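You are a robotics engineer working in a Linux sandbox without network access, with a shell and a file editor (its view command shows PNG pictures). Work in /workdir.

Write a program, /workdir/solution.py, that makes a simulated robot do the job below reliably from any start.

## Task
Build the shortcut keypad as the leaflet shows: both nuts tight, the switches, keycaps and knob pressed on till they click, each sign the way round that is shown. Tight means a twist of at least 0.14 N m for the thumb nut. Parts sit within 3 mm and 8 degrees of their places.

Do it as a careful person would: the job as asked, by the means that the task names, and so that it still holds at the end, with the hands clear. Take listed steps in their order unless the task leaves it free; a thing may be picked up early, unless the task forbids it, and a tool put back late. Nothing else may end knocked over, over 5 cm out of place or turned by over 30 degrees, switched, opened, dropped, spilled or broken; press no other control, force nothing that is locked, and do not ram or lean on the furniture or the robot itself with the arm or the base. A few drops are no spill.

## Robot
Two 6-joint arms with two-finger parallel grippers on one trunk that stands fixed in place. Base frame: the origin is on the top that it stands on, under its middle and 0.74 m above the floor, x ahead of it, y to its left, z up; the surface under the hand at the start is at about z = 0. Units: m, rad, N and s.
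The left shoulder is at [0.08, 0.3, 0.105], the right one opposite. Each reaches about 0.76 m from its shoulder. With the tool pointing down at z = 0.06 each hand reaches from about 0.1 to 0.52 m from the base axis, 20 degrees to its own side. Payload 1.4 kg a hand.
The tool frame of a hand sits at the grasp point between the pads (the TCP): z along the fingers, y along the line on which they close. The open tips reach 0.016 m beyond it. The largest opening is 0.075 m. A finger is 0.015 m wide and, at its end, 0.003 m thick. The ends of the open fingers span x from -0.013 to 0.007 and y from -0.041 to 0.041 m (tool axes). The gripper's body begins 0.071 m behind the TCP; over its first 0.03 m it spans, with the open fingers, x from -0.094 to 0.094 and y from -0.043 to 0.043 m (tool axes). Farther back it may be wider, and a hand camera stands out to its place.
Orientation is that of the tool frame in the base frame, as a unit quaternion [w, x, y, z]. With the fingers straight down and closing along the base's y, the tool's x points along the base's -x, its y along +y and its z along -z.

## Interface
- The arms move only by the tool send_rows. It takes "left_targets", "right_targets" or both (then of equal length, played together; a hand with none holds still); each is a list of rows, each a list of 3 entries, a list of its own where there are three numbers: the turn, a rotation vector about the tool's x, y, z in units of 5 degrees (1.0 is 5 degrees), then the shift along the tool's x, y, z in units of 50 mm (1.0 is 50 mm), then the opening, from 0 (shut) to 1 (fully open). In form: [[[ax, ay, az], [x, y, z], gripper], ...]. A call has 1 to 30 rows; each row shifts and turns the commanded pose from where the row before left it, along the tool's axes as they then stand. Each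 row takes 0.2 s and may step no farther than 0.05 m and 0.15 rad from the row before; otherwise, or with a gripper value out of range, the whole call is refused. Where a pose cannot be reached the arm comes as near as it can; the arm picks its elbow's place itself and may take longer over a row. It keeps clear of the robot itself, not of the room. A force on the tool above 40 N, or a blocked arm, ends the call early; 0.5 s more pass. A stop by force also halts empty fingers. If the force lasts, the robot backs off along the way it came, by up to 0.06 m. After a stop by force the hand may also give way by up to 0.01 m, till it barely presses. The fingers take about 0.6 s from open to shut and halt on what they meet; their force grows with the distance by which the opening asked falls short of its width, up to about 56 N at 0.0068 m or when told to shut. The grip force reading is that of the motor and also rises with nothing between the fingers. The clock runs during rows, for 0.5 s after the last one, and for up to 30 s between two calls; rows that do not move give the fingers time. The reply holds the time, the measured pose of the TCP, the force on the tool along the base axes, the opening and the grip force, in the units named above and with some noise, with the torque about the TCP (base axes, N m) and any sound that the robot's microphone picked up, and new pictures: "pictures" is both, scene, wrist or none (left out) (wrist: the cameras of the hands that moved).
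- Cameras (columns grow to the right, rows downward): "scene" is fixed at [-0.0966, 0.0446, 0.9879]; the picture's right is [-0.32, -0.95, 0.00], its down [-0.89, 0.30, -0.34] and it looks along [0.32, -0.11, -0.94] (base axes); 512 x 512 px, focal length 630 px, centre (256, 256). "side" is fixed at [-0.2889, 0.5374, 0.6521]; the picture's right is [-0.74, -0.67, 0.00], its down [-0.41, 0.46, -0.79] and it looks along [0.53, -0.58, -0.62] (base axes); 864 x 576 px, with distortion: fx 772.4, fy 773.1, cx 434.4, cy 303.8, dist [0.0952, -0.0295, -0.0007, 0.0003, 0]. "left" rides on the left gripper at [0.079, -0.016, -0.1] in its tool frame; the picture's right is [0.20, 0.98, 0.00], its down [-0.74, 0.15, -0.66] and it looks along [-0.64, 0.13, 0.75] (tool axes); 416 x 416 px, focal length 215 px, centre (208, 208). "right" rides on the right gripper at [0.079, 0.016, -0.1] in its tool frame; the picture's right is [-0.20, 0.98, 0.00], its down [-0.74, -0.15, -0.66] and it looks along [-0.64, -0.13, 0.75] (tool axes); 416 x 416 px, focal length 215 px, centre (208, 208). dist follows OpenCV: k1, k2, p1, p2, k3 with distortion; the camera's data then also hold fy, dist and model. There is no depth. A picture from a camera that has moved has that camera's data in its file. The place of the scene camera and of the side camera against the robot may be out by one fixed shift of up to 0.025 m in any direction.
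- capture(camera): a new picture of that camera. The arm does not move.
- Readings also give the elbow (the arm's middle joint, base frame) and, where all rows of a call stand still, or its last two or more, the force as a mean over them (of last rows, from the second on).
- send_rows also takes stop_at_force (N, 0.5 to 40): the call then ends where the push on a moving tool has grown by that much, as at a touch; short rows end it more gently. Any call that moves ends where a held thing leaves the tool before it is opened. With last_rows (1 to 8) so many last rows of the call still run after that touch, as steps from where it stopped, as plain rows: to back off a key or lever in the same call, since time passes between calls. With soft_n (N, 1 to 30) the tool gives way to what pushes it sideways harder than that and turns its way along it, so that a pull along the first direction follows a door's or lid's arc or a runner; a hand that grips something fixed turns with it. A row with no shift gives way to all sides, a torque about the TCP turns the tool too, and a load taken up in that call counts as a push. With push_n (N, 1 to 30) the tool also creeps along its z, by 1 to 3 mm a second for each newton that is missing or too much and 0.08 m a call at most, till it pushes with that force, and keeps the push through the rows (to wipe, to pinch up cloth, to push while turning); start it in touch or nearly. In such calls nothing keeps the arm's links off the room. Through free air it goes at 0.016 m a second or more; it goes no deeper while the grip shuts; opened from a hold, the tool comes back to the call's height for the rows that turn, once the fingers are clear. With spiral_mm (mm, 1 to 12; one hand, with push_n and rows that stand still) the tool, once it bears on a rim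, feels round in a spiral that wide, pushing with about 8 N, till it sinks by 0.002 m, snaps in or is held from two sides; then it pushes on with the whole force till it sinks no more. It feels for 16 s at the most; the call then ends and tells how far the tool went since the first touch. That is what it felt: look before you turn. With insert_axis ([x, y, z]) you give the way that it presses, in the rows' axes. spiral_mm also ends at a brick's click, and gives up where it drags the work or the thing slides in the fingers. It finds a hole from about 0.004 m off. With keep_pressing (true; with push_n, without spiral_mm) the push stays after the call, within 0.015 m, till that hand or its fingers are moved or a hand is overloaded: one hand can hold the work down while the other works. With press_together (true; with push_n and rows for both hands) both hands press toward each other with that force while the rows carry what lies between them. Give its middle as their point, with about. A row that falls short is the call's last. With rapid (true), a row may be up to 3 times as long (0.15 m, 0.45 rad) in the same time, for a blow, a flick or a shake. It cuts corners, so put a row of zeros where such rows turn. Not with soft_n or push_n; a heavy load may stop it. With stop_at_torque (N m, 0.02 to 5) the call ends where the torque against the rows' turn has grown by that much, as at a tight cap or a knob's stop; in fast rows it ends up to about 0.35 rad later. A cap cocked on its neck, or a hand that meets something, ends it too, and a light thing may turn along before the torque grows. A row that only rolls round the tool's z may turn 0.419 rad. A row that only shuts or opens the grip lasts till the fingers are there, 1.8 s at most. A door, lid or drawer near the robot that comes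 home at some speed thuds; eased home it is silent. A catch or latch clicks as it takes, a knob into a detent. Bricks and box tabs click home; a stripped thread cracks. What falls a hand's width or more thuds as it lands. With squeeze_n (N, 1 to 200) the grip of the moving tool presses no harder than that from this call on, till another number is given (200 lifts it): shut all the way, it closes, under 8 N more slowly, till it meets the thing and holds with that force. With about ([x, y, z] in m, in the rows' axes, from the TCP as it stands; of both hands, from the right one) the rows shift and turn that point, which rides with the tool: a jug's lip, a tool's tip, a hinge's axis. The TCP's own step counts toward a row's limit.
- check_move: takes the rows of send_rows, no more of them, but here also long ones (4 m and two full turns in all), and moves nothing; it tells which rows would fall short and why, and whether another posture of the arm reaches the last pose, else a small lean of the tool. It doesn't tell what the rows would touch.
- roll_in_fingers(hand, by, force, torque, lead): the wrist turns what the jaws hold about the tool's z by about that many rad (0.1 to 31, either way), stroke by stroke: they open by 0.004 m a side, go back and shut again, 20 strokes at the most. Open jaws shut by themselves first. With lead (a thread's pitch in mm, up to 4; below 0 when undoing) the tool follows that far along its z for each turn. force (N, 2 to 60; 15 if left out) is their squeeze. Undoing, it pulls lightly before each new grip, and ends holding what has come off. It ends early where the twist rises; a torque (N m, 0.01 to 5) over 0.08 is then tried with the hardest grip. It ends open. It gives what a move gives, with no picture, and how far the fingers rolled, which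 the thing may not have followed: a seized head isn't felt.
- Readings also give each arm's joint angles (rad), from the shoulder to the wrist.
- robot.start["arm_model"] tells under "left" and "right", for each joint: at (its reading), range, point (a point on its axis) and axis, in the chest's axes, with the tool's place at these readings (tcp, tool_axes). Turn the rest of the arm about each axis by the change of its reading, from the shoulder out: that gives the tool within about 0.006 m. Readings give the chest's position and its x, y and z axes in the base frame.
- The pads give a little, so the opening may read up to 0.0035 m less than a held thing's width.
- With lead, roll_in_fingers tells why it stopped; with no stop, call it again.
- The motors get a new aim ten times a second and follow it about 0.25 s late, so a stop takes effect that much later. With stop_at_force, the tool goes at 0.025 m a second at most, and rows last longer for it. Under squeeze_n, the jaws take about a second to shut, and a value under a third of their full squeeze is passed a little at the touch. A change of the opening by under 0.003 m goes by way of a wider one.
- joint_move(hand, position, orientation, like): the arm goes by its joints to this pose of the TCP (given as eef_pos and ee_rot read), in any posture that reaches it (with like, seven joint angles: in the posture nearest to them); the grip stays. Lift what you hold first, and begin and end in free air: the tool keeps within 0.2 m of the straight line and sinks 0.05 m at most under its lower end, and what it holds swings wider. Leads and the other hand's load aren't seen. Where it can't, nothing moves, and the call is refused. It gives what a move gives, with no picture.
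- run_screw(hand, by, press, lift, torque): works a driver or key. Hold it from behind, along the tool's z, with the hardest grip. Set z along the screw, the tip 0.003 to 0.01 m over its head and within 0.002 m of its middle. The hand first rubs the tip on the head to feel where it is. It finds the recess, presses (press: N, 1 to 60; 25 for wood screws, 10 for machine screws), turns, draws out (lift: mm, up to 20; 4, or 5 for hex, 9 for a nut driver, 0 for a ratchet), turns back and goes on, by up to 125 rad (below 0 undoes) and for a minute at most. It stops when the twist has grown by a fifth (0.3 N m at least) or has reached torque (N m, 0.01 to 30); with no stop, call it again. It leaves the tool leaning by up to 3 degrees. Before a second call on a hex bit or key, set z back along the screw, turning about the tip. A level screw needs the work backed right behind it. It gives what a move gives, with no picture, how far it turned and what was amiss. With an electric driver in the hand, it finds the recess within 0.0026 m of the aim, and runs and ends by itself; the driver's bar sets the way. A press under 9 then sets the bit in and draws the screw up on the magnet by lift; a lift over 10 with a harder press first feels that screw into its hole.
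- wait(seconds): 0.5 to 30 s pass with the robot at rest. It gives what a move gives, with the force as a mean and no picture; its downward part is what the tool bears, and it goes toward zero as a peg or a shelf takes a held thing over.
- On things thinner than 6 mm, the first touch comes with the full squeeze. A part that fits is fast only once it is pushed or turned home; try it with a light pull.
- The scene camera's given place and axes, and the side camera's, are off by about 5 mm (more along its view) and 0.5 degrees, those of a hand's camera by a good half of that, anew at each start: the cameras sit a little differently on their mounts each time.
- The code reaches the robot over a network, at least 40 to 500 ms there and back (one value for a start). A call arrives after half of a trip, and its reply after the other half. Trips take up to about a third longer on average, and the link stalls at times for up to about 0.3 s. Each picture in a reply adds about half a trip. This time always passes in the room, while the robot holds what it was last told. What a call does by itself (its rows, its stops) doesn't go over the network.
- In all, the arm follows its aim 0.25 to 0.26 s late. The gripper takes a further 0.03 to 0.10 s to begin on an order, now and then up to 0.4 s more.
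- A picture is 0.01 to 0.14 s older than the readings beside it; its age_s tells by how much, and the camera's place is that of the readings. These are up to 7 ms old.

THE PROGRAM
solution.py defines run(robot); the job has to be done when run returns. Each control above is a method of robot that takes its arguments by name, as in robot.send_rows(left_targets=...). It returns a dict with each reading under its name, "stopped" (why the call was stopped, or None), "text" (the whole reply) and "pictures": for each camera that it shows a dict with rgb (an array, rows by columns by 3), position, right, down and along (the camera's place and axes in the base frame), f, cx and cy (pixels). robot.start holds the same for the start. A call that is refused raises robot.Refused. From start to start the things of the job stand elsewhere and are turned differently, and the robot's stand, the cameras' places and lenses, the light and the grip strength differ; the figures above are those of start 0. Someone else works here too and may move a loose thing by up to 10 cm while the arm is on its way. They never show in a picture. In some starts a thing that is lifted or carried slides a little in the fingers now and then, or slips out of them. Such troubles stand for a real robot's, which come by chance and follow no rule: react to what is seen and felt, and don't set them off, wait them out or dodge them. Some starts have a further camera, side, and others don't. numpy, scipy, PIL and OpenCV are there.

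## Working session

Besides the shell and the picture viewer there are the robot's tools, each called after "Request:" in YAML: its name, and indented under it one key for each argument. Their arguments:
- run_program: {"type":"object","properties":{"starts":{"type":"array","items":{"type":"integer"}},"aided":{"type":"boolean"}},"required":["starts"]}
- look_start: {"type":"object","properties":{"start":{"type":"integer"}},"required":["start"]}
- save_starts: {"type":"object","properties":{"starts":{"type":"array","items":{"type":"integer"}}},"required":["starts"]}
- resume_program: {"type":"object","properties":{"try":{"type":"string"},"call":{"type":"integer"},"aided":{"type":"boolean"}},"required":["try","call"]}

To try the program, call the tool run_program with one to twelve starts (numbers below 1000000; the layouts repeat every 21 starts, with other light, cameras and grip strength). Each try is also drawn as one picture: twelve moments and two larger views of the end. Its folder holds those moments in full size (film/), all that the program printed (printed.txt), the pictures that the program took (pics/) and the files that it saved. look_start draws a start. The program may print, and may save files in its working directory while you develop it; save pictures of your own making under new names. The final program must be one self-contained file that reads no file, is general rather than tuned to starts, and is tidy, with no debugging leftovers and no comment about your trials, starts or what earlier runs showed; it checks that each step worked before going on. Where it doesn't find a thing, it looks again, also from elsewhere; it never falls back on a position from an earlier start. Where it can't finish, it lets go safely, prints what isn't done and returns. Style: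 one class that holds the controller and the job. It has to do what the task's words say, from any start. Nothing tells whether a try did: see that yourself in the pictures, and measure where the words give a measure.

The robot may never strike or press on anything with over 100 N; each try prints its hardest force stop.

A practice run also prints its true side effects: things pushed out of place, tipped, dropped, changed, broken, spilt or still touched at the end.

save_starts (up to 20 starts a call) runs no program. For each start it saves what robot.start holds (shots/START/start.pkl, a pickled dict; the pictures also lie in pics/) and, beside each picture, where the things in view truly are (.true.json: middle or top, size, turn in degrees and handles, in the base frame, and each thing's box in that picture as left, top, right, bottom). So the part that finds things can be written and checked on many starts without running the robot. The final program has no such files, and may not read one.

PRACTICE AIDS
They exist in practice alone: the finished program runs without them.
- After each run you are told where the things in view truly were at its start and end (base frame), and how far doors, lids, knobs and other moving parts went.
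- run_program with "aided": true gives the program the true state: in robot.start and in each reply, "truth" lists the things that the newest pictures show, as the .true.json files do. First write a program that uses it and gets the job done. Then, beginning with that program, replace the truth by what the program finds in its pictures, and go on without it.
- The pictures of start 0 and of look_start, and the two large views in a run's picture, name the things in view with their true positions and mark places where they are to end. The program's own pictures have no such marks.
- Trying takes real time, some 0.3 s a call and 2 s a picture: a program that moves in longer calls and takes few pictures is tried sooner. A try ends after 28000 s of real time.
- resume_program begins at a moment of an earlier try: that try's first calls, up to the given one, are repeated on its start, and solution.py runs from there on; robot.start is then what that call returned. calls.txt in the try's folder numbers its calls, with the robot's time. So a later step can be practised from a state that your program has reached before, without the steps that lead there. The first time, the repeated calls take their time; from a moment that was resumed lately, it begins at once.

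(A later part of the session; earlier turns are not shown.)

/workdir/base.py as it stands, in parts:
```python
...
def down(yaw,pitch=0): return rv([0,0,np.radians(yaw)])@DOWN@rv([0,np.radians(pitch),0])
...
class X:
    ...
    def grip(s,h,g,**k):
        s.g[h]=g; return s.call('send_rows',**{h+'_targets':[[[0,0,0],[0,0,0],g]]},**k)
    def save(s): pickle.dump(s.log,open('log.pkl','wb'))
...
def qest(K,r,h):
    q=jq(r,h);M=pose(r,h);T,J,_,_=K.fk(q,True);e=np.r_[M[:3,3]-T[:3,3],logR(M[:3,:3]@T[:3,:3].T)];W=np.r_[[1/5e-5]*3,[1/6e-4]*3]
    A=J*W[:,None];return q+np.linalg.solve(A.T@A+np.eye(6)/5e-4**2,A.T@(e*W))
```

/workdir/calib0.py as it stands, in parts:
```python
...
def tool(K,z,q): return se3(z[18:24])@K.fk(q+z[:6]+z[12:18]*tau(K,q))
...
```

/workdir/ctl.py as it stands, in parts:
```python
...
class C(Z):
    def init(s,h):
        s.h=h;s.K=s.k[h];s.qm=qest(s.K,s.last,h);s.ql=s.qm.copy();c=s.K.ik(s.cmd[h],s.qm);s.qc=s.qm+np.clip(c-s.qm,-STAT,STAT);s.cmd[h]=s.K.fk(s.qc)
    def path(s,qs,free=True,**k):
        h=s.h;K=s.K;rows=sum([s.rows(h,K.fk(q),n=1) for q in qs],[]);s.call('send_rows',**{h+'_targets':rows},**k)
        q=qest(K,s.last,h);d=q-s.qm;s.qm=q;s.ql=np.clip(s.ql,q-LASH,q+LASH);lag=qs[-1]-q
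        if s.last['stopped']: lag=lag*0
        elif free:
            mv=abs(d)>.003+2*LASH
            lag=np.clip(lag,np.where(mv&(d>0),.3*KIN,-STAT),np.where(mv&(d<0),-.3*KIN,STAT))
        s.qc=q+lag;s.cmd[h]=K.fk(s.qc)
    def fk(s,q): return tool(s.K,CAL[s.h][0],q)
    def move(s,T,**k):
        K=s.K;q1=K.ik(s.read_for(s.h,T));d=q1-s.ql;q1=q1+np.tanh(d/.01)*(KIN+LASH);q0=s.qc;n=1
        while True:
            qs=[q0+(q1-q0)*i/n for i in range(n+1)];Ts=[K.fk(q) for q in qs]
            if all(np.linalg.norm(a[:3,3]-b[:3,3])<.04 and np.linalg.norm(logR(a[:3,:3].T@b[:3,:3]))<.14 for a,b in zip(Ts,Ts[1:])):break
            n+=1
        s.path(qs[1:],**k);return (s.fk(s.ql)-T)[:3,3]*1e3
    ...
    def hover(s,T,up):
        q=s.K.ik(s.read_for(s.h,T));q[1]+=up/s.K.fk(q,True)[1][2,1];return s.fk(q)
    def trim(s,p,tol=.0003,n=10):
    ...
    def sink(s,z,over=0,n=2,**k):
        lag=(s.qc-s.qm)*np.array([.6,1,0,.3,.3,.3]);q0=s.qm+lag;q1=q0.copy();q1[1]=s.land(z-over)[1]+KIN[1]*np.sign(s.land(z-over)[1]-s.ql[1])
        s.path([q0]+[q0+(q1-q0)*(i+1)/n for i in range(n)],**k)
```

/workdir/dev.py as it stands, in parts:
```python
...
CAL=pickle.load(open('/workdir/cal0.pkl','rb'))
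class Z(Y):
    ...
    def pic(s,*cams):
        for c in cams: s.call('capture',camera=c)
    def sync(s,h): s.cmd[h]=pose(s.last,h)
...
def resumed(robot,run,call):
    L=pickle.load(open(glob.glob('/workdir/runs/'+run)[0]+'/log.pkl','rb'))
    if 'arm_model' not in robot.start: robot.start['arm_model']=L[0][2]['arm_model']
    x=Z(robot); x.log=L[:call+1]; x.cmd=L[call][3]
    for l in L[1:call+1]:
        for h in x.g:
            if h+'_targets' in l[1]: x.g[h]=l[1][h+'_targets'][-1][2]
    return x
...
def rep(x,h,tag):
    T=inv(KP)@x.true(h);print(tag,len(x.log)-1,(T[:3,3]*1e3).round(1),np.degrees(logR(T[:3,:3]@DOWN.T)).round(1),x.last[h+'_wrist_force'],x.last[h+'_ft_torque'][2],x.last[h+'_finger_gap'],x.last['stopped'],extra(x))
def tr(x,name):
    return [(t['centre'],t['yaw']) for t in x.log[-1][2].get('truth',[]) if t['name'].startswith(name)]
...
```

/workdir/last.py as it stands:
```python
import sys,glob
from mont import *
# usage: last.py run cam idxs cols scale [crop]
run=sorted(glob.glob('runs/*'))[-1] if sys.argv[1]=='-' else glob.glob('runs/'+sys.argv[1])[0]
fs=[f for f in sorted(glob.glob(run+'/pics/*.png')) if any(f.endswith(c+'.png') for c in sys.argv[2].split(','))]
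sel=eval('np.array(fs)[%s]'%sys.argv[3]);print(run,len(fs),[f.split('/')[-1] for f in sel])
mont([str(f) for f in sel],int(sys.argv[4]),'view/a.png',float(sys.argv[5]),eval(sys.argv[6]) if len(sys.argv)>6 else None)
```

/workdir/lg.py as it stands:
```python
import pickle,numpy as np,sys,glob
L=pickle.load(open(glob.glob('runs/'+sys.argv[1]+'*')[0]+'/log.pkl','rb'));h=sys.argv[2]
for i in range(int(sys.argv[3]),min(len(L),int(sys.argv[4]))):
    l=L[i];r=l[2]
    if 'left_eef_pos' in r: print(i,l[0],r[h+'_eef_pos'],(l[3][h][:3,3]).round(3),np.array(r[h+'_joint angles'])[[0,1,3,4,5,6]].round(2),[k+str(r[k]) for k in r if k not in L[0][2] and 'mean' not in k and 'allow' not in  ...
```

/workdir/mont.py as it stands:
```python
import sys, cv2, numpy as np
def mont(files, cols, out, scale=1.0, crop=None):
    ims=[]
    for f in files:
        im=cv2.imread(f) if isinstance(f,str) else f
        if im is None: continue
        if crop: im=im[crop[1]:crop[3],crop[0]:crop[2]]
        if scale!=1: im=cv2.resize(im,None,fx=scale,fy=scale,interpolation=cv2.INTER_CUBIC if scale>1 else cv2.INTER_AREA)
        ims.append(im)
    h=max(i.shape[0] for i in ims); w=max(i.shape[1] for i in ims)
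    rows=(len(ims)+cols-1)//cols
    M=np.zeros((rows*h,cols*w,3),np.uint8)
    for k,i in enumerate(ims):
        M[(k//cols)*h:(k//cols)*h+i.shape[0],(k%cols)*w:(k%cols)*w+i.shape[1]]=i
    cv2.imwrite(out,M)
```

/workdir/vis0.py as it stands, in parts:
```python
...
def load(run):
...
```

Request:
run_program:
  starts: [0,5,9]

```text
start 0: the program ran to its end; ended at 169 s after 154 calls; force stops 0; side effects: none; picture: runs/022_start0/film.png
truly, at the start (base frame, m): keypad base middle [0.202, -0.019, 0.019], turned -92.0 degrees; circuit board middle [0.297, -0.05, 0.019], turned -90.0 degrees; switch plate middle [0.371, -0.051, 0.012], turned -85.0 degrees; thumb nut middle [0.233, 0.14, 0.007], turned -83.0 degrees; thumb nut middle [0.014, 0.071, 0.007], turned 162.0 degrees; red key switch middle [0.007, 0.189, 0.008], turned -52.0 degrees; blue key switch middle [0.358, 0.239, 0.008], turned 14.0 degrees; yellow key switch middle [0.068, 0.091, 0.008], turned -13.0 degrees; green key switch middle [0.037, 0.137, 0.008], turned -5.0 degrees; brown key switch middle [0.084, 0.023, 0.008], turned -74.0 degrees; teal keycap middle [0.093, -0.043, 0.006], turned 22.0 degrees; orange keycap middle [0.052, -0.096, 0.006], turned -179.0 degrees; purple keycap middle [0.203, -0.235, 0.006], turned 2.0 degrees; pink keycap middle [0.155, -0.318, 0.006], turned 169.0 degrees; cream keycap middle [0.202, -0.295, 0.006], turned 50.0 degrees; knurled knob middle [0.401, -0.263, 0.009], turned 60.0 degrees
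truly, at the end (base frame, m): keypad base middle [0.202, -0.019, 0.019], turned -92.0 degrees; circuit board middle [0.297, -0.05, 0.019], turned -90.0 degrees; switch plate middle [0.371, -0.051, 0.012], turned -85.0 degrees; thumb nut middle [0.233, 0.14, 0.007], turned -83.0 degrees; thumb nut middle [0.014, 0.071, 0.007], turned 162.0 degrees; red key switch middle [0.007, 0.189, 0.008], turned -52.0 degrees; blue key switch middle [0.307, 0.323, 0.008], turned 14.0 degrees; yellow key switch middle [0.068, 0.091, 0.008], turned -13.0 degrees; green key switch middle [0.037, 0.137, 0.008], turned -5.0 degrees; brown key switch middle [0.084, 0.023, 0.008], turned -74.0 degrees; teal keycap middle [0.093, -0.043, 0.006], turned 22.0 degrees; orange keycap middle [0.052, -0.096, 0.006], turned -179.0 degrees; purple keycap middle [0.203, -0.235, 0.006], turned 2.0 degrees; pink keycap middle [0.155, -0.318, 0.006], turned 169.0 degrees; cream keycap middle [0.202, -0.295, 0.006], turned 50.0 degrees; knurled knob middle [0.401, -0.263, 0.009], turned 60.0 degrees
far 1.6 1.5 2.3 2.2 1.5 1.0 1.3 1.5 2.6 2.4 0.9 0.8 2.5 3.8 0.9 1.2 1.8 2.4 1.3 3.1
near 1.2 0.6 1.0 1.9 1.0 1.7 1.0 0.7 0.9 1.0 1.1 0.1 0.6 0.9 0.8 1.1 1.9 1.9 1.1 1.0
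it 8.0 7.0 8.0 1.0 6.0 8.0 6.0 1.0 7.0 2.0 0.0 0.0 3.0 10.0 1.0 5.0 7.0 1.0 9.0 4.0
trim 0.2 0.2 0.2 0.2 0.2 0.3 0.3 0.2 0.3 0.1 0.1 0.1 0.2 1.4 0.3 0.3 0.3 0.2 0.1 0.4
sink 0.4 0.5 0.2 0.3 0.1 0.5 0.5 0.5 0.2 0.1 0.2 0.3 0.8 2.0 0.3 0.3 1.4 0.6 0.3 1.1
dz 0.6 0.8 -0.3 0.2 0.5 1.3 2.1 0.3 1.4 -0.2 1.0 2.3 -1.2 0.5 0.1 0.6 1.2 0.8 1.0 1.4
deg 0.3 0.1 0.2 0.1 0.3 0.5 0.5 0.5 0.7 0.3 0.3 0.5 0.3 0.7 0.3 0.2 0.2 0.8 1.0 0.9

start 5: the program ran to its end; ended at 225 s after 180 calls; force stops 0; side effects: none; picture: runs/022_start5/film.png
truly, at the start (base frame, m): keypad base middle [0.226, 0.323, 0.019], turned -85.0 degrees; circuit board middle [0.166, 0.101, 0.009], turned -148.0 degrees; switch plate middle [0.44, 0.339, 0.012], turned -89.0 degrees; thumb nut middle [0.312, 0.394, 0.007], turned -63.0 degrees; thumb nut middle [0.329, 0.445, 0.007], turned 32.0 degrees; red key switch middle [0.363, 0.407, 0.008], turned 175.0 degrees; blue key switch middle [0.269, 0.542, 0.008], turned 44.0 degrees; yellow key switch middle [0.028, 0.488, 0.008], turned 165.0 degrees; green key switch middle [0.416, 0.571, 0.008], turned -122.0 degrees; brown key switch middle [0.143, 0.243, 0.008], turned 34.0 degrees; teal keycap middle [0.381, 0.151, 0.006], turned -118.0 degrees; orange keycap middle [0.413, 0.023, 0.006], turned 80.0 degrees; purple keycap middle [0.302, 0.027, 0.006], turned -105.0 degrees; pink keycap middle [0.11, 0.376, 0.006], turned 3.0 degrees; cream keycap middle [0.435, 0.146, 0.006], turned -101.0 degrees; knurled knob middle [0.336, 0.145, 0.009], turned -81.0 degrees
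truly, at the end (base frame, m): keypad base middle [0.226, 0.323, 0.019], turned -85.0 degrees; circuit board middle [0.166, 0.101, 0.009], turned -148.0 degrees; switch plate middle [0.44, 0.339, 0.012], turned -89.0 degrees; thumb nut middle [0.312, 0.394, 0.007], turned -63.0 degrees; thumb nut middle [0.329, 0.445, 0.007], turned 32.0 degrees; red key switch middle [0.363, 0.407, 0.008], turned 175.0 degrees; blue key switch middle [0.269, 0.542, 0.008], turned 44.0 degrees; yellow key switch middle [0.028, 0.488, 0.008], turned 165.0 degrees; green key switch middle [0.416, 0.571, 0.008], turned -122.0 degrees; brown key switch middle [0.143, 0.243, 0.008], turned 34.0 degrees; teal keycap middle [0.381, 0.151, 0.006], turned -118.0 degrees; orange keycap middle [0.413, 0.023, 0.006], turned 80.0 degrees; purple keycap middle [0.302, 0.027, 0.006], turned -105.0 degrees; pink keycap middle [0.11, 0.376, 0.006], turned 3.0 degrees; cream keycap middle [0.435, 0.146, 0.006], turned -101.0 degrees; knurled knob middle [0.336, 0.145, 0.009], turned -81.0 degrees
far 1.8 4.8 1.2 1.2 6.7 1.6 4.0 2.1 2.5 4.6 3.0 2.5 5.6 4.3 3.5 4.1 2.4 5.6 2.6 2.3
near 1.5 2.5 1.1 1.7 3.2 1.1 3.8 1.1 2.2 1.9 1.4 3.7 3.2 3.5 1.7 1.3 1.7 2.3 1.7 1.5
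it 5.0 6.0 7.0 1.0 6.0 7.0 6.0 8.0 10.0 4.0 6.0 3.0 5.0 10.0 5.0 10.0 10.0 6.0 5.0 0.0
trim 0.1 0.1 0.2 0.3 0.1 0.2 0.1 0.0 1.1 0.2 0.3 0.4 0.1 0.3 0.1 0.2 0.0 0.3 0.2 0.2
sink 0.1 0.6 1.0 0.0 0.7 0.2 0.6 0.5 1.5 0.6 0.4 0.2 0.7 0.3 0.3 0.2 0.5 0.8 0.4 0.1
dz -0.0 1.7 0.6 1.7 1.6 3.6 2.0 -0.0 0.9 0.5 -0.0 1.4 0.0 0.8 0.6 1.1 1.8 -1.2 1.6 1.5
deg 0.2 0.4 0.8 0.3 0.6 1.1 0.4 0.5 0.6 0.7 0.3 0.4 0.4 0.4 0.5 0.5 0.4 0.9 0.5 0.5

start 9: the program ran to its end; ended at 170 s after 167 calls; force stops 0; side effects: none; picture: runs/022_start9/film.png
truly, at the start (base frame, m): keypad base middle [0.239, -0.114, 0.019], turned -91.0 degrees; circuit board middle [0.366, 0.194, 0.009], turned 88.0 degrees; switch plate middle [0.436, -0.097, 0.012], turned -99.0 degrees; thumb nut middle [0.271, 0.144, 0.007], turned 61.0 degrees; thumb nut middle [0.21, 0.037, 0.007], turned 147.0 degrees; red key switch middle [0.13, 0.013, 0.008], turned -80.0 degrees; blue key switch middle [0.282, 0.034, 0.008], turned 146.0 degrees; yellow key switch middle [0.132, -0.058, 0.008], turned -81.0 degrees; green key switch middle [0.196, 0.185, 0.008], turned 50.0 degrees; brown key switch middle [0.152, 0.129, 0.008], turned 8.0 degrees; teal keycap middle [0.388, -0.314, 0.006], turned -107.0 degrees; orange keycap middle [0.15, -0.184, 0.006], turned -102.0 degrees; purple keycap middle [0.172, -0.233, 0.006], turned -76.0 degrees; pink keycap middle [0.166, -0.32, 0.006], turned 54.0 degrees; cream keycap middle [0.295, -0.338, 0.006], turned 145.0 degrees; knurled knob middle [0.338, -0.175, 0.009], turned -53.0 degrees
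truly, at the end (base frame, m): keypad base middle [0.239, -0.114, 0.019], turned -91.0 degrees; circuit board middle [0.366, 0.194, 0.009], turned 88.0 degrees; switch plate middle [0.436, -0.097, 0.012], turned -99.0 degrees; thumb nut middle [0.271, 0.144, 0.007], turned 61.0 degrees; thumb nut middle [0.21, 0.037, 0.007], turned 147.0 degrees; red key switch middle [0.13, 0.013, 0.008], turned -80.0 degrees; blue key switch middle [0.334, 0.012, 0.008], turned 142.0 degrees; yellow key switch middle [0.132, -0.058, 0.008], turned -81.0 degrees; green key switch middle [0.196, 0.185, 0.008], turned 50.0 degrees; brown key switch middle [0.152, 0.129, 0.008], turned 8.0 degrees; teal keycap middle [0.388, -0.314, 0.006], turned -107.0 degrees; orange keycap middle [0.15, -0.184, 0.006], turned -102.0 degrees; purple keycap middle [0.172, -0.233, 0.006], turned -76.0 degrees; pink keycap middle [0.166, -0.32, 0.006], turned 54.0 degrees; cream keycap middle [0.295, -0.338, 0.006], turned 145.0 degrees; knurled knob middle [0.338, -0.175, 0.009], turned -53.0 degrees
far 2.8 2.1 3.3 1.1 2.4 1.8 3.2 4.2 2.3 2.4 1.8 1.5 1.9 1.6 3.0 4.3 2.9 3.1 1.9 2.4
near 2.1 2.0 1.5 1.4 2.8 1.0 1.4 1.3 3.0 1.5 1.5 0.9 2.0 1.9 2.5 2.8 3.8 2.2 2.9 1.9
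it 10.0 5.0 3.0 10.0 6.0 1.0 10.0 3.0 4.0 2.0 2.0 4.0 10.0 10.0 2.0 3.0 3.0 2.0 7.0 10.0
trim 0.5 0.2 0.3 0.6 0.3 0.2 0.5 0.3 0.3 0.3 0.3 0.2 0.3 0.7 0.2 0.3 0.2 0.1 0.3 0.9
sink 0.4 0.8 0.5 1.1 1.2 0.7 0.2 0.3 0.6 0.2 0.7 1.1 0.3 0.8 0.5 0.9 0.5 0.3 0.5 1.0
dz 0.9 2.7 -0.2 0.7 -0.6 0.2 3.4 -0.4 0.8 0.3 0.6 0.5 0.1 1.5 0.7 -0.2 0.8 -1.1 2.0 1.5
deg 0.7 0.6 0.5 0.8 0.5 0.3 1.2 0.5 0.7 0.3 0.3 0.6 0.8 0.8 0.5 0.4 0.1 0.7 0.6 1.0
```

```bash
cd /workdir
cat >> ctl.py <<'E'
def tpos(x,name,near=None):
    x.pic(x.h);T=[t for t in x.log[-1][2]['truth'] if t['name'].startswith(name)]
    t=T[0] if near is None else min(T,key=lambda t:np.linalg.norm(np.array(t['centre'][:2])-near[:2]));return np.array(t['centre']),t['yaw']
def grab(x,name,near,z,g=.45,sq=20,fold=90,pref=None):
    h=x.h;az=np.degrees(np.arctan2(near[1]-(.3 if h=='left' else -.3),near[0]-.06));x.g[h]=g
    T=x.fk(x.ql);T[2,3]=.085;x.move(T)
    x.move(mk(down(az),[*near,.07]));p,yaw=tpos(x,name,near)
    pref=az if pref is None else pref
    yaw=pref+(yaw-pref+fold/2)%fold-fold/2;R=down(yaw);T=mk(R,[*p[:2],z])
    x.move(x.hover(T,.03));x.pic(h);x.move(x.hover(T,.008));x.trim(T[:3,3],.0007);x.sink(z);x.pic(h)
    x.grip(h,0,squeeze_n=sq);rep(x,h,'grip');x.move(mk(R,[*p[:2],.075]));print(tpos(x,name,p))
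def press(x,dz,n=3,**k):
    T=x.cmd[x.h].copy();qs=[]
    for i in range(n): T[2,3]-=dz/n;qs.append(x.K.ik(T,x.qc))
    x.path(qs,free=False,**k)
def probe(x,name,goal,R,z,offs,over,stop):
    T=mk(R,[*goal,z]);x.move(mk(R,[*goal,.08]));x.move(x.hover(T,.014));ds=[]
    for i in range(3):
        x.move(x.hover(mk(R,[*(goal+i*np.array([.0007,.0013])),z]),.014-.002*i));ds.append(tpos(x,name)[0]-x.fk(x.ql)[:3,3]);print('inhand',(ds[-1]*1e3).round(1))
    d=np.mean(ds,0)[:2]
    for o in offs:
        p=np.r_[goal-d+np.array(o)*1e-3,z];x.move(x.hover(mk(R,p),.012));x.move(x.hover(mk(R,p),.006));x.trim(p);x.sink(z,.003,free=False)
        s='%s n%d'%(o,len(x.log)-1)
        for dz in [0]+over:
            if dz: press(x,dz)
            F=x.fk(x.ql);s+=' | %s %.0fN %s'%(((F[:3,3]-np.r_[goal-d,0])*1e3).round(1),x.last[x.h+'_wrist_force'][2],x.last.get('heard',''))
        print(s,tpos(x,name))
        if F[2,3]<stop or 'snap' in s or 'click' in s: break
E
cat > solution.py <<'E'
import sys; sys.path.insert(0,'/workdir')
from ctl import *
def run(robot):
    x=resumed(robot,'019_start0',227); x.__class__=C;h='left';x.sync(h);x.init(h)
    np.set_printoptions(suppress=True,linewidth=200)
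    try:
      x.grip(h,.35);press(x,-.03);print(tpos(x,'blue'))
      grab(x,'teal',[.093,-.043],.018,pref=-90)
      probe(x,'teal',np.array([.2098,.0173]),down(-92.4),.048,[(0,3),(0,2.3),(0,1.6),(0,1),(0,.5),(0,0),(0,-.6)],[.006,.008],.042)
    finally: x.save()
E
```

```text
(no output)
```

Request:
resume_program:
  try: "runs/019_start0"
  call: 227
  aided: true

```text
start 0: the program ran to its end; ended at 322 s after 36 calls; force stops 0; side effects: kp cap teal is still touched; picture: runs/023_start0/film.png
truly, at the start (base frame, m): keypad base middle [0.202, -0.019, 0.019], turned -92.0 degrees; circuit board middle [0.297, -0.05, 0.019], turned -90.0 degrees; switch plate middle [0.371, -0.051, 0.012], turned -85.0 degrees; thumb nut middle [0.233, 0.14, 0.007], turned -83.0 degrees; thumb nut middle [0.014, 0.071, 0.007], turned 162.0 degrees; red key switch middle [0.007, 0.189, 0.008], turned -52.0 degrees; blue key switch middle [0.358, 0.239, 0.008], turned 14.0 degrees; yellow key switch middle [0.068, 0.091, 0.008], turned -13.0 degrees; green key switch middle [0.037, 0.137, 0.008], turned -5.0 degrees; brown key switch middle [0.084, 0.023, 0.008], turned -74.0 degrees; teal keycap middle [0.093, -0.043, 0.006], turned 22.0 degrees; orange keycap middle [0.052, -0.096, 0.006], turned -179.0 degrees; purple keycap middle [0.203, -0.235, 0.006], turned 2.0 degrees; pink keycap middle [0.155, -0.318, 0.006], turned 169.0 degrees; cream keycap middle [0.202, -0.295, 0.006], turned 50.0 degrees; knurled knob middle [0.401, -0.263, 0.009], turned 60.0 degrees
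truly, at the end (base frame, m): keypad base middle [0.201, -0.018, 0.019], turned -92.0 degrees; circuit board middle [0.208, -0.019, 0.027], turned -92.0 degrees; switch plate middle [0.208, -0.019, 0.023], turned -92.0 degrees; thumb nut middle [0.212, 0.076, 0.032], turned -110.0 degrees; thumb nut middle [0.014, 0.071, 0.007], turned 162.0 degrees; red key switch middle [0.007, 0.189, 0.008], turned -52.0 degrees; blue key switch middle [0.21, 0.017, 0.027], turned -92.0 degrees; yellow key switch middle [0.068, 0.091, 0.008], turned -13.0 degrees; green key switch middle [0.037, 0.137, 0.008], turned -5.0 degrees; brown key switch middle [0.084, 0.023, 0.008], turned -74.0 degrees; teal keycap middle [0.21, 0.017, 0.037], turned -2.0 degrees; orange keycap middle [0.052, -0.096, 0.006], turned -179.0 degrees; purple keycap middle [0.203, -0.235, 0.006], turned 2.0 degrees; pink keycap middle [0.155, -0.318, 0.006], turned 169.0 degrees; cream keycap middle [0.202, -0.295, 0.006], turned 50.0 degrees; knurled knob middle [0.401, -0.263, 0.009], turned 60.0 degrees
(array([0.21 , 0.017, 0.029]), -92.0)
grip 242 [  30.7 -114.9   18.8] [-0.  -0.7 24.2] [-0.7, 0.2, 0.4] -0.01 0.0169 None []
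(array([ 0.092, -0.041,  0.059]), 22.0)
inhand [ -0.9   1.9 -13.7]
inhand [ -0.6   1.8 -13.5]
inhand [ -0.6   1.7 -13.3]
(0, 3) n260 | [ 0.6 -0.1 50.4] -1N snap | [ 0.6  0.  49.8] 5N  | [ 0.7 -0.  49.4] 11N  (array([0.21 , 0.017, 0.037]), -2.0)
```

```bash
cd /workdir; python3 last.py - left '[0,2,3,4,5,-3,-2,-1]' 4 3.5 '(155,140,265,250)'
```

```text
runs/023_start0 9 ['275_left.png', '281_left.png', '287_left.png', '290_left.png', '294_left.png', '296_left.png', '299_left.png', '310_left.png']
```

View /workdir/view/a.png

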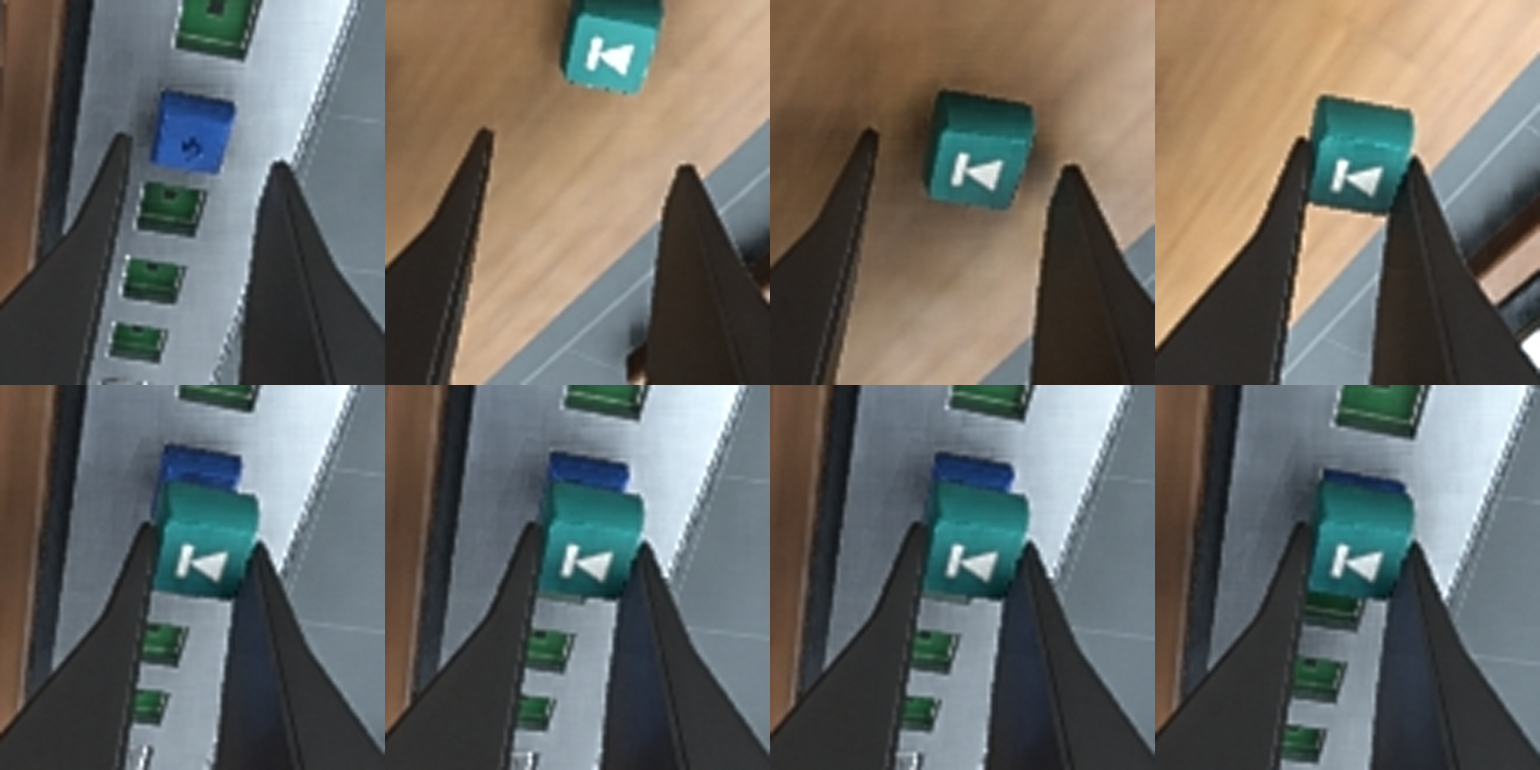

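```bash
cd /workdir; cat > lg2.py <<'E'
import sys
from ctl import *
L=pickle.load(open(glob.glob('runs/'+sys.argv[1]+'*')[0]+'/log.pkl','rb'));h=sys.argv[2];K=Kin(L[0][2],h)
for i in range(int(sys.argv[3]),min(len(L),int(sys.argv[4]))):
    l=L[i];r=l[2]
    if 'left_eef_pos' in r:
        T=tool(K,CAL[h][0],qest(K,r,h));print(i,(T[:3,3]*1e3).round(1),'lag',((l[3][h][:3,3]-r[h+'_eef_pos'])*1e3).round(1),r[h+'_wrist_force'],r[h+'_finger_gap'],r.get('heard',''))
E
python3 lg2.py 023 left 248 270
```

```text
249 [210.   16.9  60.5] lag [ 1.2  0.5 -1.7] [-0.2, 0.3, -0.4] 0.0169 
251 [211.2  17.7  60.3] lag [ 1.   1.5 -4.1] [-0.2, 0.2, -0.4] 0.0169 
253 [210.5  17.2  60.4] lag [ 0.8 -0.5 -0.9] [0.2, 0.9, -0.8] 0.0169 
254 [210.9  17.8  55.8] lag [ 0.1 -0.1 -4. ] [-0.7, 0.4, 0.4] 0.0169 
255 [210.4  18.1  56.2] lag [ 1.1 -1.7 -0.4] [0.1, 1.1, -1.0] 0.0169 
256 [210.5  17.6  56.3] lag [ 1.3 -1.2  1.2] [-0.8, 1.7, -0.9] 0.0169 
257 [210.4  16.7  57. ] lag [ 1.6 -0.9  0.9] [-0.1, -0.4, -0.4] 0.0169 
258 [211.6  17.2  57. ] lag [-0.7  1.5 -1.4] [0.4, -0.5, -0.6] 0.0169 
259 [210.8  17.1  56.8] lag [-0.2  1.7 -1.3] [0.5, 0.4, -0.2] 0.0169 
260 [210.7  15.2  50.4] lag [-0.5  4.3 -7.7] [0.3, 0.0, -0.8] 0.0169 snap
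261 [210.6  15.3  49.8] lag [ -0.3   4.1 -13.1] [-0.6, 0.5, 5.4] 0.0169 
262 [211.   15.4  49.4] lag [ -0.7   4.  -20.7] [0.3, -2.3, 11.1] 0.0169 
```

```bash
cd /workdir
cat > solution.py <<'E'
import sys; sys.path.insert(0,'/workdir')
from ctl import *
def run(robot):
    x=resumed(robot,'023_start0',262); x.__class__=C;h='left';x.init(h)
    np.set_printoptions(suppress=True,linewidth=200)
    try:
      press(x,-.015);x.grip(h,.35);press(x,-.03);print(tpos(x,'teal'),tpos(x,'blue'))
      grab(x,'brown',[.084,.023],.0205,pref=-70)
      probe(x,'brown',np.array([.2079,-.0307]),down(-92.4),.044,[(3,0),(2.4,0),(1.8,0),(1.2,0),(.6,0),(0,0)],[.005],.0415)
      press(x,.008);rep(x,h,'press');print(tpos(x,'brown'));press(x,-.012);x.grip(h,.35);press(x,-.04);print(tpos(x,'brown'))
      x.move(mk(down(0),[.35,.33,.1]))
      h='right';x.init(h)
      grab(x,'knurl',[.401,-.263],.022,fold=1,g=.55)
      probe(x,'knurl',np.array([.2060,-.0787]),down(87.6),.05,[(3,0),(2.4,0),(1.8,0),(1.2,0),(.6,0),(0,0)],[.005,.008],.042)
    finally: x.save()
E
```

```text
(no output)
```

Request:
resume_program:
  try: "runs/023_start0"
  call: 262
  aided: true

```text
start 0: the program crashed; ended at 351 s after 34 calls; force stops 0; side effects: none; picture: runs/024_start0/film.png
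truly, at the start (base frame, m): keypad base middle [0.202, -0.019, 0.019], turned -92.0 degrees; circuit board middle [0.297, -0.05, 0.019], turned -90.0 degrees; switch plate middle [0.371, -0.051, 0.012], turned -85.0 degrees; thumb nut middle [0.233, 0.14, 0.007], turned -83.0 degrees; thumb nut middle [0.014, 0.071, 0.007], turned 162.0 degrees; red key switch middle [0.007, 0.189, 0.008], turned -52.0 degrees; blue key switch middle [0.358, 0.239, 0.008], turned 14.0 degrees; yellow key switch middle [0.068, 0.091, 0.008], turned -13.0 degrees; green key switch middle [0.037, 0.137, 0.008], turned -5.0 degrees; brown key switch middle [0.084, 0.023, 0.008], turned -74.0 degrees; teal keycap middle [0.093, -0.043, 0.006], turned 22.0 degrees; orange keycap middle [0.052, -0.096, 0.006], turned -179.0 degrees; purple keycap middle [0.203, -0.235, 0.006], turned 2.0 degrees; pink keycap middle [0.155, -0.318, 0.006], turned 169.0 degrees; cream keycap middle [0.202, -0.295, 0.006], turned 50.0 degrees; knurled knob middle [0.401, -0.263, 0.009], turned 60.0 degrees
truly, at the end (base frame, m): keypad base middle [0.201, -0.018, 0.019], turned -92.0 degrees; circuit board middle [0.208, -0.019, 0.027], turned -92.0 degrees; switch plate middle [0.208, -0.019, 0.023], turned -92.0 degrees; thumb nut middle [0.212, 0.076, 0.032], turned -110.0 degrees; thumb nut middle [0.014, 0.071, 0.007], turned 162.0 degrees; red key switch middle [0.007, 0.189, 0.008], turned -52.0 degrees; blue key switch middle [0.21, 0.017, 0.027], turned -92.0 degrees; yellow key switch middle [0.068, 0.091, 0.008], turned -13.0 degrees; green key switch middle [0.037, 0.137, 0.008], turned -5.0 degrees; brown key switch middle [0.084, 0.023, 0.008], turned -74.0 degrees; teal keycap middle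 [0.213, 0.05, 0.031], turned -2.0 degrees; orange keycap middle [0.052, -0.096, 0.006], turned -179.0 degrees; purple keycap middle [0.203, -0.235, 0.006], turned 2.0 degrees; pink keycap middle [0.155, -0.318, 0.006], turned 169.0 degrees; cream keycap middle [0.202, -0.295, 0.006], turned 50.0 degrees; knurled knob middle [0.401, -0.263, 0.009], turned 60.0 degrees
(array([0.213, 0.05 , 0.031]), -2.0) (array([0.21 , 0.017, 0.027]), -92.0)
grip 286 [ -32.8 -125.6   48.5] [-0.1 -5.1 17.7] [-0.2, -1.0, 0.3] -0.02 0.0001 None []
(array([0.084, 0.023, 0.008]), -74.0)
inhand [-124.7   55.3  -47.7]
inhand [-124.9   55.4  -47.4]
inhand [-124.6   53.3  -45.6]
Traceback (most recent call last):
  File "solution.py", line 9, in run
    probe(x,'brown',np.array([.2079,-.0307]),down(-92.4),.044,[(3,0),(2.4,0),(1.8,0),(1.2,0),(.6,0),(0,0)],[.005],.0415)
    ~~~~~^^^^^^^^^^^^^^^^^^^^^^^^^^^^^^^^^^^^^^^^^^^^^^^^^^^^^^^^^^^^^^^^^^^^^^^^^^^^^^^^^^^^^^^^^^^^^^^^^^^^^^^^^^^^^^^
  File "/workdir/ctl.py", line 61, in probe
    p=np.r_[goal-d+np.array(o)*1e-3,z];x.move(x.hover(mk(R,p),.012));x.move(x.hover(mk(R,p),.006));x.trim(p);x.sink(z,.003,free=False)
                                              ~~~~~~~^^^^^^^^^^^^^^
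  File "/workdir/ctl.py", line 27, in hover
    q=s.K.ik(s.read_for(s.h,T));q[1]+=up/s.K.fk(q,True)[1][2,1];return s.fk(q)
             ~~~~~~~~~~^^^^^^^
  File "/workdir/dev.py", line 11, in read_for
    q=K.ik(M);A=tool(K,CAL[h][0],q);M=mk(T[:3,:3]@A[:3,:3].T@M[:3,:3],M[:3,3]+T[:3,3]-A[:3,3])
                ~~~~^^^^^^^^^^^^^^^
  File "/workdir/calib0.py", line 7, in tool
    def tool(K,z,q): return se3(z[18:24])@K.fk(q+z[:6]+z[12:18]*tau(K,q))
                                               ~^~~~~~
TypeError: unsupported operand type(s) for +: 'NoneType' and 'float'
```

```bash
cd /workdir; python3 last.py - left,right '[-14,-12,-10,-9,-8,-6,-4,-1]' 4 3.5 '(155,140,265,250)'
```

```text
Traceback (most recent call last):
  File "/workdir/last.py", line 6, in <module>
    sel=eval('np.array(fs)[%s]'%sys.argv[3]);print(run,len(fs),[f.split('/')[-1] for f in sel])
  File "<string>", line 1, in <module>
IndexError: index -14 is out of bounds for axis 0 with size 9
```

View /workdir/view/a.png

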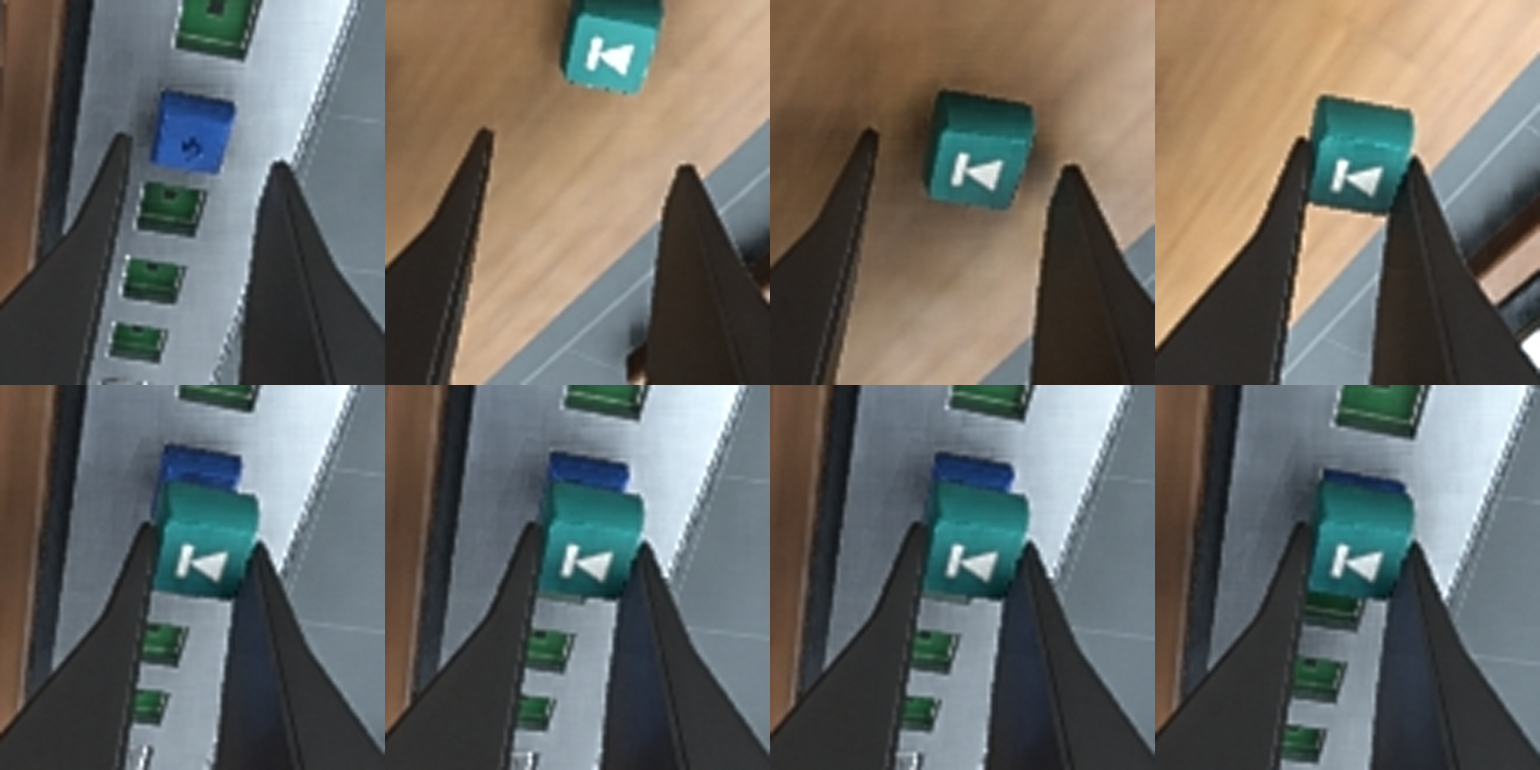

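```bash
cd /workdir; python3 lg2.py 024 left 261 270;python3 lg.py 024 left 268 276 | cut -c1-260; ls runs/024_start0/film; python3 last.py - left '[0,1,2,3]' 4 2.5 '(130,110,290,270)'
```

```text
261 [210.6  15.3  49.8] lag [ -0.3   4.1 -13.1] [-0.6, 0.5, 5.4] 0.0169 
262 [211.   15.4  49.4] lag [ -0.5 -43.9   4.8] [0.3, -2.3, 11.1] 0.0169 
263 [210.7  18.   53.3] lag [-0.   0.4  6.1] [-0.5, 0.9, 3.9] 0.0171 
264 [210.5  18.4  48.9] lag [ 0.3 -0.1 10.6] [-0.2, 1.3, -0.7] 0.0258 pop
265 [210.1  20.1  68.9] lag [ 0.6 -2.  20.7] [-0.3, 0.2, -1.3] 0.0258 
268 [209.4  20.8  70.1] lag [ 0.6 -0.9 17.5] [0.3, -0.1, -0.2] 0.0338 
269 [84.4 22.3 66. ] lag [-2.7  0.4  4.8] [-0.3, -1.8, 0.7] 0.0338 
268 send_rows [0.2026, 0.0132, 0.0725] [0.203 0.012 0.09 ] [ 1.16  0.35  1.62  1.17  1.55 -0.45] []
269 send_rows [0.0749, 0.0132, 0.07] [0.072 0.014 0.075] [1.5  0.22 1.8  1.1  1.55 0.02] []
271 send_rows [0.0759, 0.0059, 0.0534] [0.076 0.006 0.056] [1.48 0.16 1.92 0.92 1.55 0.18] []
273 send_rows [0.0758, 0.006, 0.0534] [0.074 0.012 0.03 ] [1.48 0.16 1.92 0.92 1.54 0.18] ["left hand out of reach, approached as far as the arm canrow 1 (row 1: the arm would meet the robot's body; short by 0.027 m and 0.087 rad)"]
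274 send_rows [0.0763, 0.0075, 0.0566] [0.076 0.009 0.049] [1.47 0.14 1.93 0.92 1.54 0.18] []
275 send_rows [0.0759, 0.0075, 0.0567] [0.073 0.004 0.059] [1.48 0.14 1.93 0.92 1.54 0.18] ["left hand out of reach, approached as far as the arm canrow 1 (row 1: the arm would meet the robot's body; short by 0.004 m and 0.017 rad)"]
00_288s.png
01_288s.png
02_305s.png
03_305s.png
04_305s.png
05_322s.png
06_322s.png
07_339s.png
08_339s.png
09_339s.png
10_351s.png
11_351s.png
runs/024_start0 9 ['315_left.png', '316_left.png', '319_left.png', '321_left.png']
```

View /workdir/view/a.png

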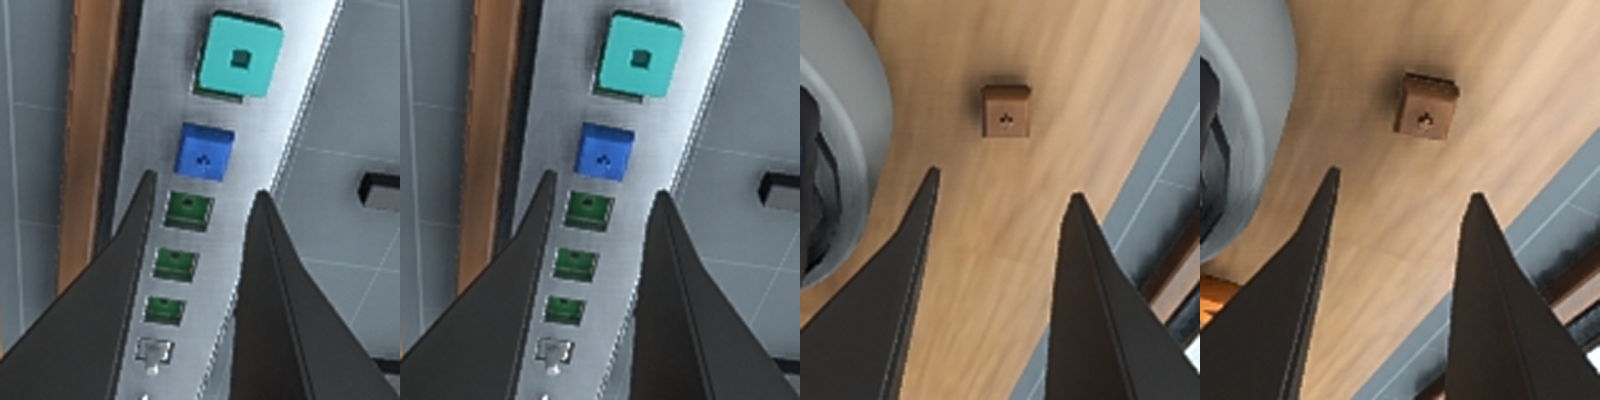

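```bash
cd /workdir; cat >> ctl.py <<'E'
def st(x,tag,*names):
    F=x.fk(x.ql);r=x.last;s='%s n%d %s lag %s F%s g%.1f %s'%(tag,len(x.log)-1,(F[:3,3]*1e3).round(1),((x.cmd[x.h]-x.K.fk(x.qm))[:3,3]*1e3).round(),r[x.h+'_wrist_force'],r[x.h+'_finger_gap']*1e3,r.get('heard',''))
    if names:
        x.pic(x.h)
        for n in names: s+=' '+str(tr(x,n)[:1])
    print(s)
E
cat > solution.py <<'E'
import sys; sys.path.insert(0,'/workdir')
from ctl import *
def run(robot):
    x=resumed(robot,'019_start0',227); x.__class__=C;h='left';x.sync(h);x.init(h)
    np.set_printoptions(suppress=True,linewidth=200)
    try:
      st(x,'0','blue')
      for i in range(4): press(x,.006);st(x,'press','blue')
      press(x,-.02);st(x,'ease','blue')
      x.g[h]=.35;x.path([x.qc]);st(x,'open','blue');press(x,-.03);st(x,'up','blue')
      grab(x,'teal',[.093,-.043],.018,pref=-90)
      R=down(-92.4);p=np.array([.2104,.0156,.052]);x.move(mk(R,[*p[:2],.08]));x.move(x.hover(mk(R,p),.008));x.trim(p)
      for i in range(7): press(x,.003+.0005*i,2);st(x,'cap','teal','blue')
      for i in range(3): press(x,-.007,2);st(x,'ease','teal','blue')
      x.g[h]=.35;x.path([x.qc]);st(x,'open','teal');press(x,-.03);st(x,'up','teal')
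    finally: x.save()
E
```

```text
(no output)
```

Request:
resume_program:
  try: "runs/019_start0"
  call: 227
  aided: true

```text
start 0: the program ran to its end; ended at 338 s after 61 calls; force stops 0; side effects: none; picture: runs/025_start0/film.png
truly, at the start (base frame, m): keypad base middle [0.202, -0.019, 0.019], turned -92.0 degrees; circuit board middle [0.297, -0.05, 0.019], turned -90.0 degrees; switch plate middle [0.371, -0.051, 0.012], turned -85.0 degrees; thumb nut middle [0.233, 0.14, 0.007], turned -83.0 degrees; thumb nut middle [0.014, 0.071, 0.007], turned 162.0 degrees; red key switch middle [0.007, 0.189, 0.008], turned -52.0 degrees; blue key switch middle [0.358, 0.239, 0.008], turned 14.0 degrees; yellow key switch middle [0.068, 0.091, 0.008], turned -13.0 degrees; green key switch middle [0.037, 0.137, 0.008], turned -5.0 degrees; brown key switch middle [0.084, 0.023, 0.008], turned -74.0 degrees; teal keycap middle [0.093, -0.043, 0.006], turned 22.0 degrees; orange keycap middle [0.052, -0.096, 0.006], turned -179.0 degrees; purple keycap middle [0.203, -0.235, 0.006], turned 2.0 degrees; pink keycap middle [0.155, -0.318, 0.006], turned 169.0 degrees; cream keycap middle [0.202, -0.295, 0.006], turned 50.0 degrees; knurled knob middle [0.401, -0.263, 0.009], turned 60.0 degrees
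truly, at the end (base frame, m): keypad base middle [0.201, -0.018, 0.019], turned -92.0 degrees; circuit board middle [0.208, -0.019, 0.027], turned -92.0 degrees; switch plate middle [0.208, -0.019, 0.023], turned -92.0 degrees; thumb nut middle [0.212, 0.076, 0.032], turned -110.0 degrees; thumb nut middle [0.014, 0.071, 0.007], turned 162.0 degrees; red key switch middle [0.007, 0.189, 0.008], turned -52.0 degrees; blue key switch middle [0.21, 0.017, 0.027], turned -92.0 degrees; yellow key switch middle [0.068, 0.091, 0.008], turned -13.0 degrees; green key switch middle [0.037, 0.137, 0.008], turned -5.0 degrees; brown key switch middle [0.084, 0.023, 0.008], turned -74.0 degrees; teal keycap middle [0.206, -0.012, 0.031], turned 34.0 degrees; orange keycap middle [0.052, -0.096, 0.006], turned -179.0 degrees; purple keycap middle [0.203, -0.235, 0.006], turned 2.0 degrees; pink keycap middle [0.155, -0.318, 0.006], turned 169.0 degrees; cream keycap middle [0.202, -0.295, 0.006], turned 50.0 degrees; knurled knob middle [0.401, -0.263, 0.009], turned 60.0 degrees
 [([0.21, 0.017, 0.028], -93.0)]
press n229 [211.4  23.3  40.1] lag [-0.  0. -6.] F[-0.7, -1.7, 4.9] g15.1  [([0.21, 0.017, 0.028], -92.0)]
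press n231 [211.3  23.4  39.8] lag [ -0.   0. -11.] F[-0.7, -1.0, 7.8] g15.0  [([0.21, 0.017, 0.028], -92.0)]
press n233 [211.3  23.5  39.3] lag [ -0.   0. -17.] F[0.6, -0.7, 11.1] g15.0  [([0.21, 0.017, 0.028], -92.0)]
press n235 [211.3  23.8  38.8] lag [  1.   0. -22.] F[-0.5, -1.5, 14.7] g15.0  [([0.21, 0.017, 0.028], -92.0)]
ease n237 [211.3  23.8  40. ] lag [-0. -0. -3.] F[-1.1, 0.1, 0.2] g15.0  [([0.21, 0.017, 0.028], -92.0)]
open n239 [213.1  23.2  40.1] lag [ 0. -1. -4.] F[0.2, 0.2, 1.9] g25.8 pop [([0.21, 0.017, 0.027], -92.0)]
up n241 [211.8  25.6  60.6] lag [ 1. -3.  6.] F[0.3, -0.3, -0.7] g25.8  [([0.21, 0.017, 0.027], -92.0)]
grip 254 [  30.  -115.7   18.2] [-0.4 -0.1 24.6] [-0.2, -0.2, 0.0] -0.01 0.0175 None []
(array([ 0.091, -0.042,  0.058]), 22.0)
cap n265 [210.7  14.   59.2] lag [-1. -3. -1.] F[0.6, 0.7, 0.5] g17.5  [([0.21, 0.015, 0.047], -2.0)] [([0.21, 0.017, 0.027], -92.0)]
cap n267 [211.4  11.9  58.1] lag [-1. -0. -4.] F[0.3, -0.7, 0.1] g17.5  [([0.211, 0.013, 0.046], -2.0)] [([0.21, 0.017, 0.027], -92.0)]
cap n269 [211.7  11.2  56.3] lag [-2.  0. -6.] F[0.5, -0.6, 0.9] g17.5  [([0.211, 0.013, 0.043], -2.0)] [([0.21, 0.017, 0.027], -92.0)]
cap n271 [211.3  11.9  52.5] lag [-1. -0. -7.] F[0.3, -0.3, 1.8] g17.5  [([0.211, 0.013, 0.04], -2.0)] [([0.21, 0.017, 0.027], -92.0)]
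cap n273 [211.2  12.1  52.2] lag [ -1.  -1. -12.] F[0.2, 0.4, 6.9] g17.5 snap [([0.211, 0.013, 0.04], -2.0)] [([0.21, 0.017, 0.028], -92.0)]
cap n275 [211.3  12.   50.8] lag [ -1.  -0. -16.] F[0.0, -0.9, 8.4] g17.5  [([0.211, 0.013, 0.04], -2.0)] [([0.21, 0.017, 0.028], -92.0)]
cap n277 [211.   11.4  47.2] lag [ -1.   0. -18.] F[0.2, -1.6, 10.7] g17.5  [([0.21, 0.012, 0.038], -2.0)] [([0.21, 0.017, 0.028], -92.0)]
ease n279 [211.2  10.4  48.6] lag [ -1.   1. -13.] F[-0.2, -0.7, 7.2] g17.5  [([0.211, 0.011, 0.039], -2.0)] [([0.21, 0.017, 0.028], -92.0)]
ease n281 [211.4  10.1  49.1] lag [-2.  1. -6.] F[-1.1, 1.0, 0.3] g17.5 pop [([0.211, 0.01, 0.039], -2.0)] [([0.21, 0.017, 0.027], -92.0)]
ease n283 [209.9  13.1  52.2] lag [-0. -2. -2.] F[0.9, 0.8, -0.3] g17.5  [([0.21, 0.013, 0.042], -2.0)] [([0.21, 0.017, 0.027], -92.0)]
open n285 [210.   13.   52.2] lag [-0. -2. -2.] F[0.2, 1.8, -1.0] g26.5  [([0.206, -0.012, 0.031], 34.0)]
up n287 [209.5  13.6  75.4] lag [-0. -3.  5.] F[1.1, 0.5, -1.2] g26.5  [([0.206, -0.012, 0.031], 34.0)]
```

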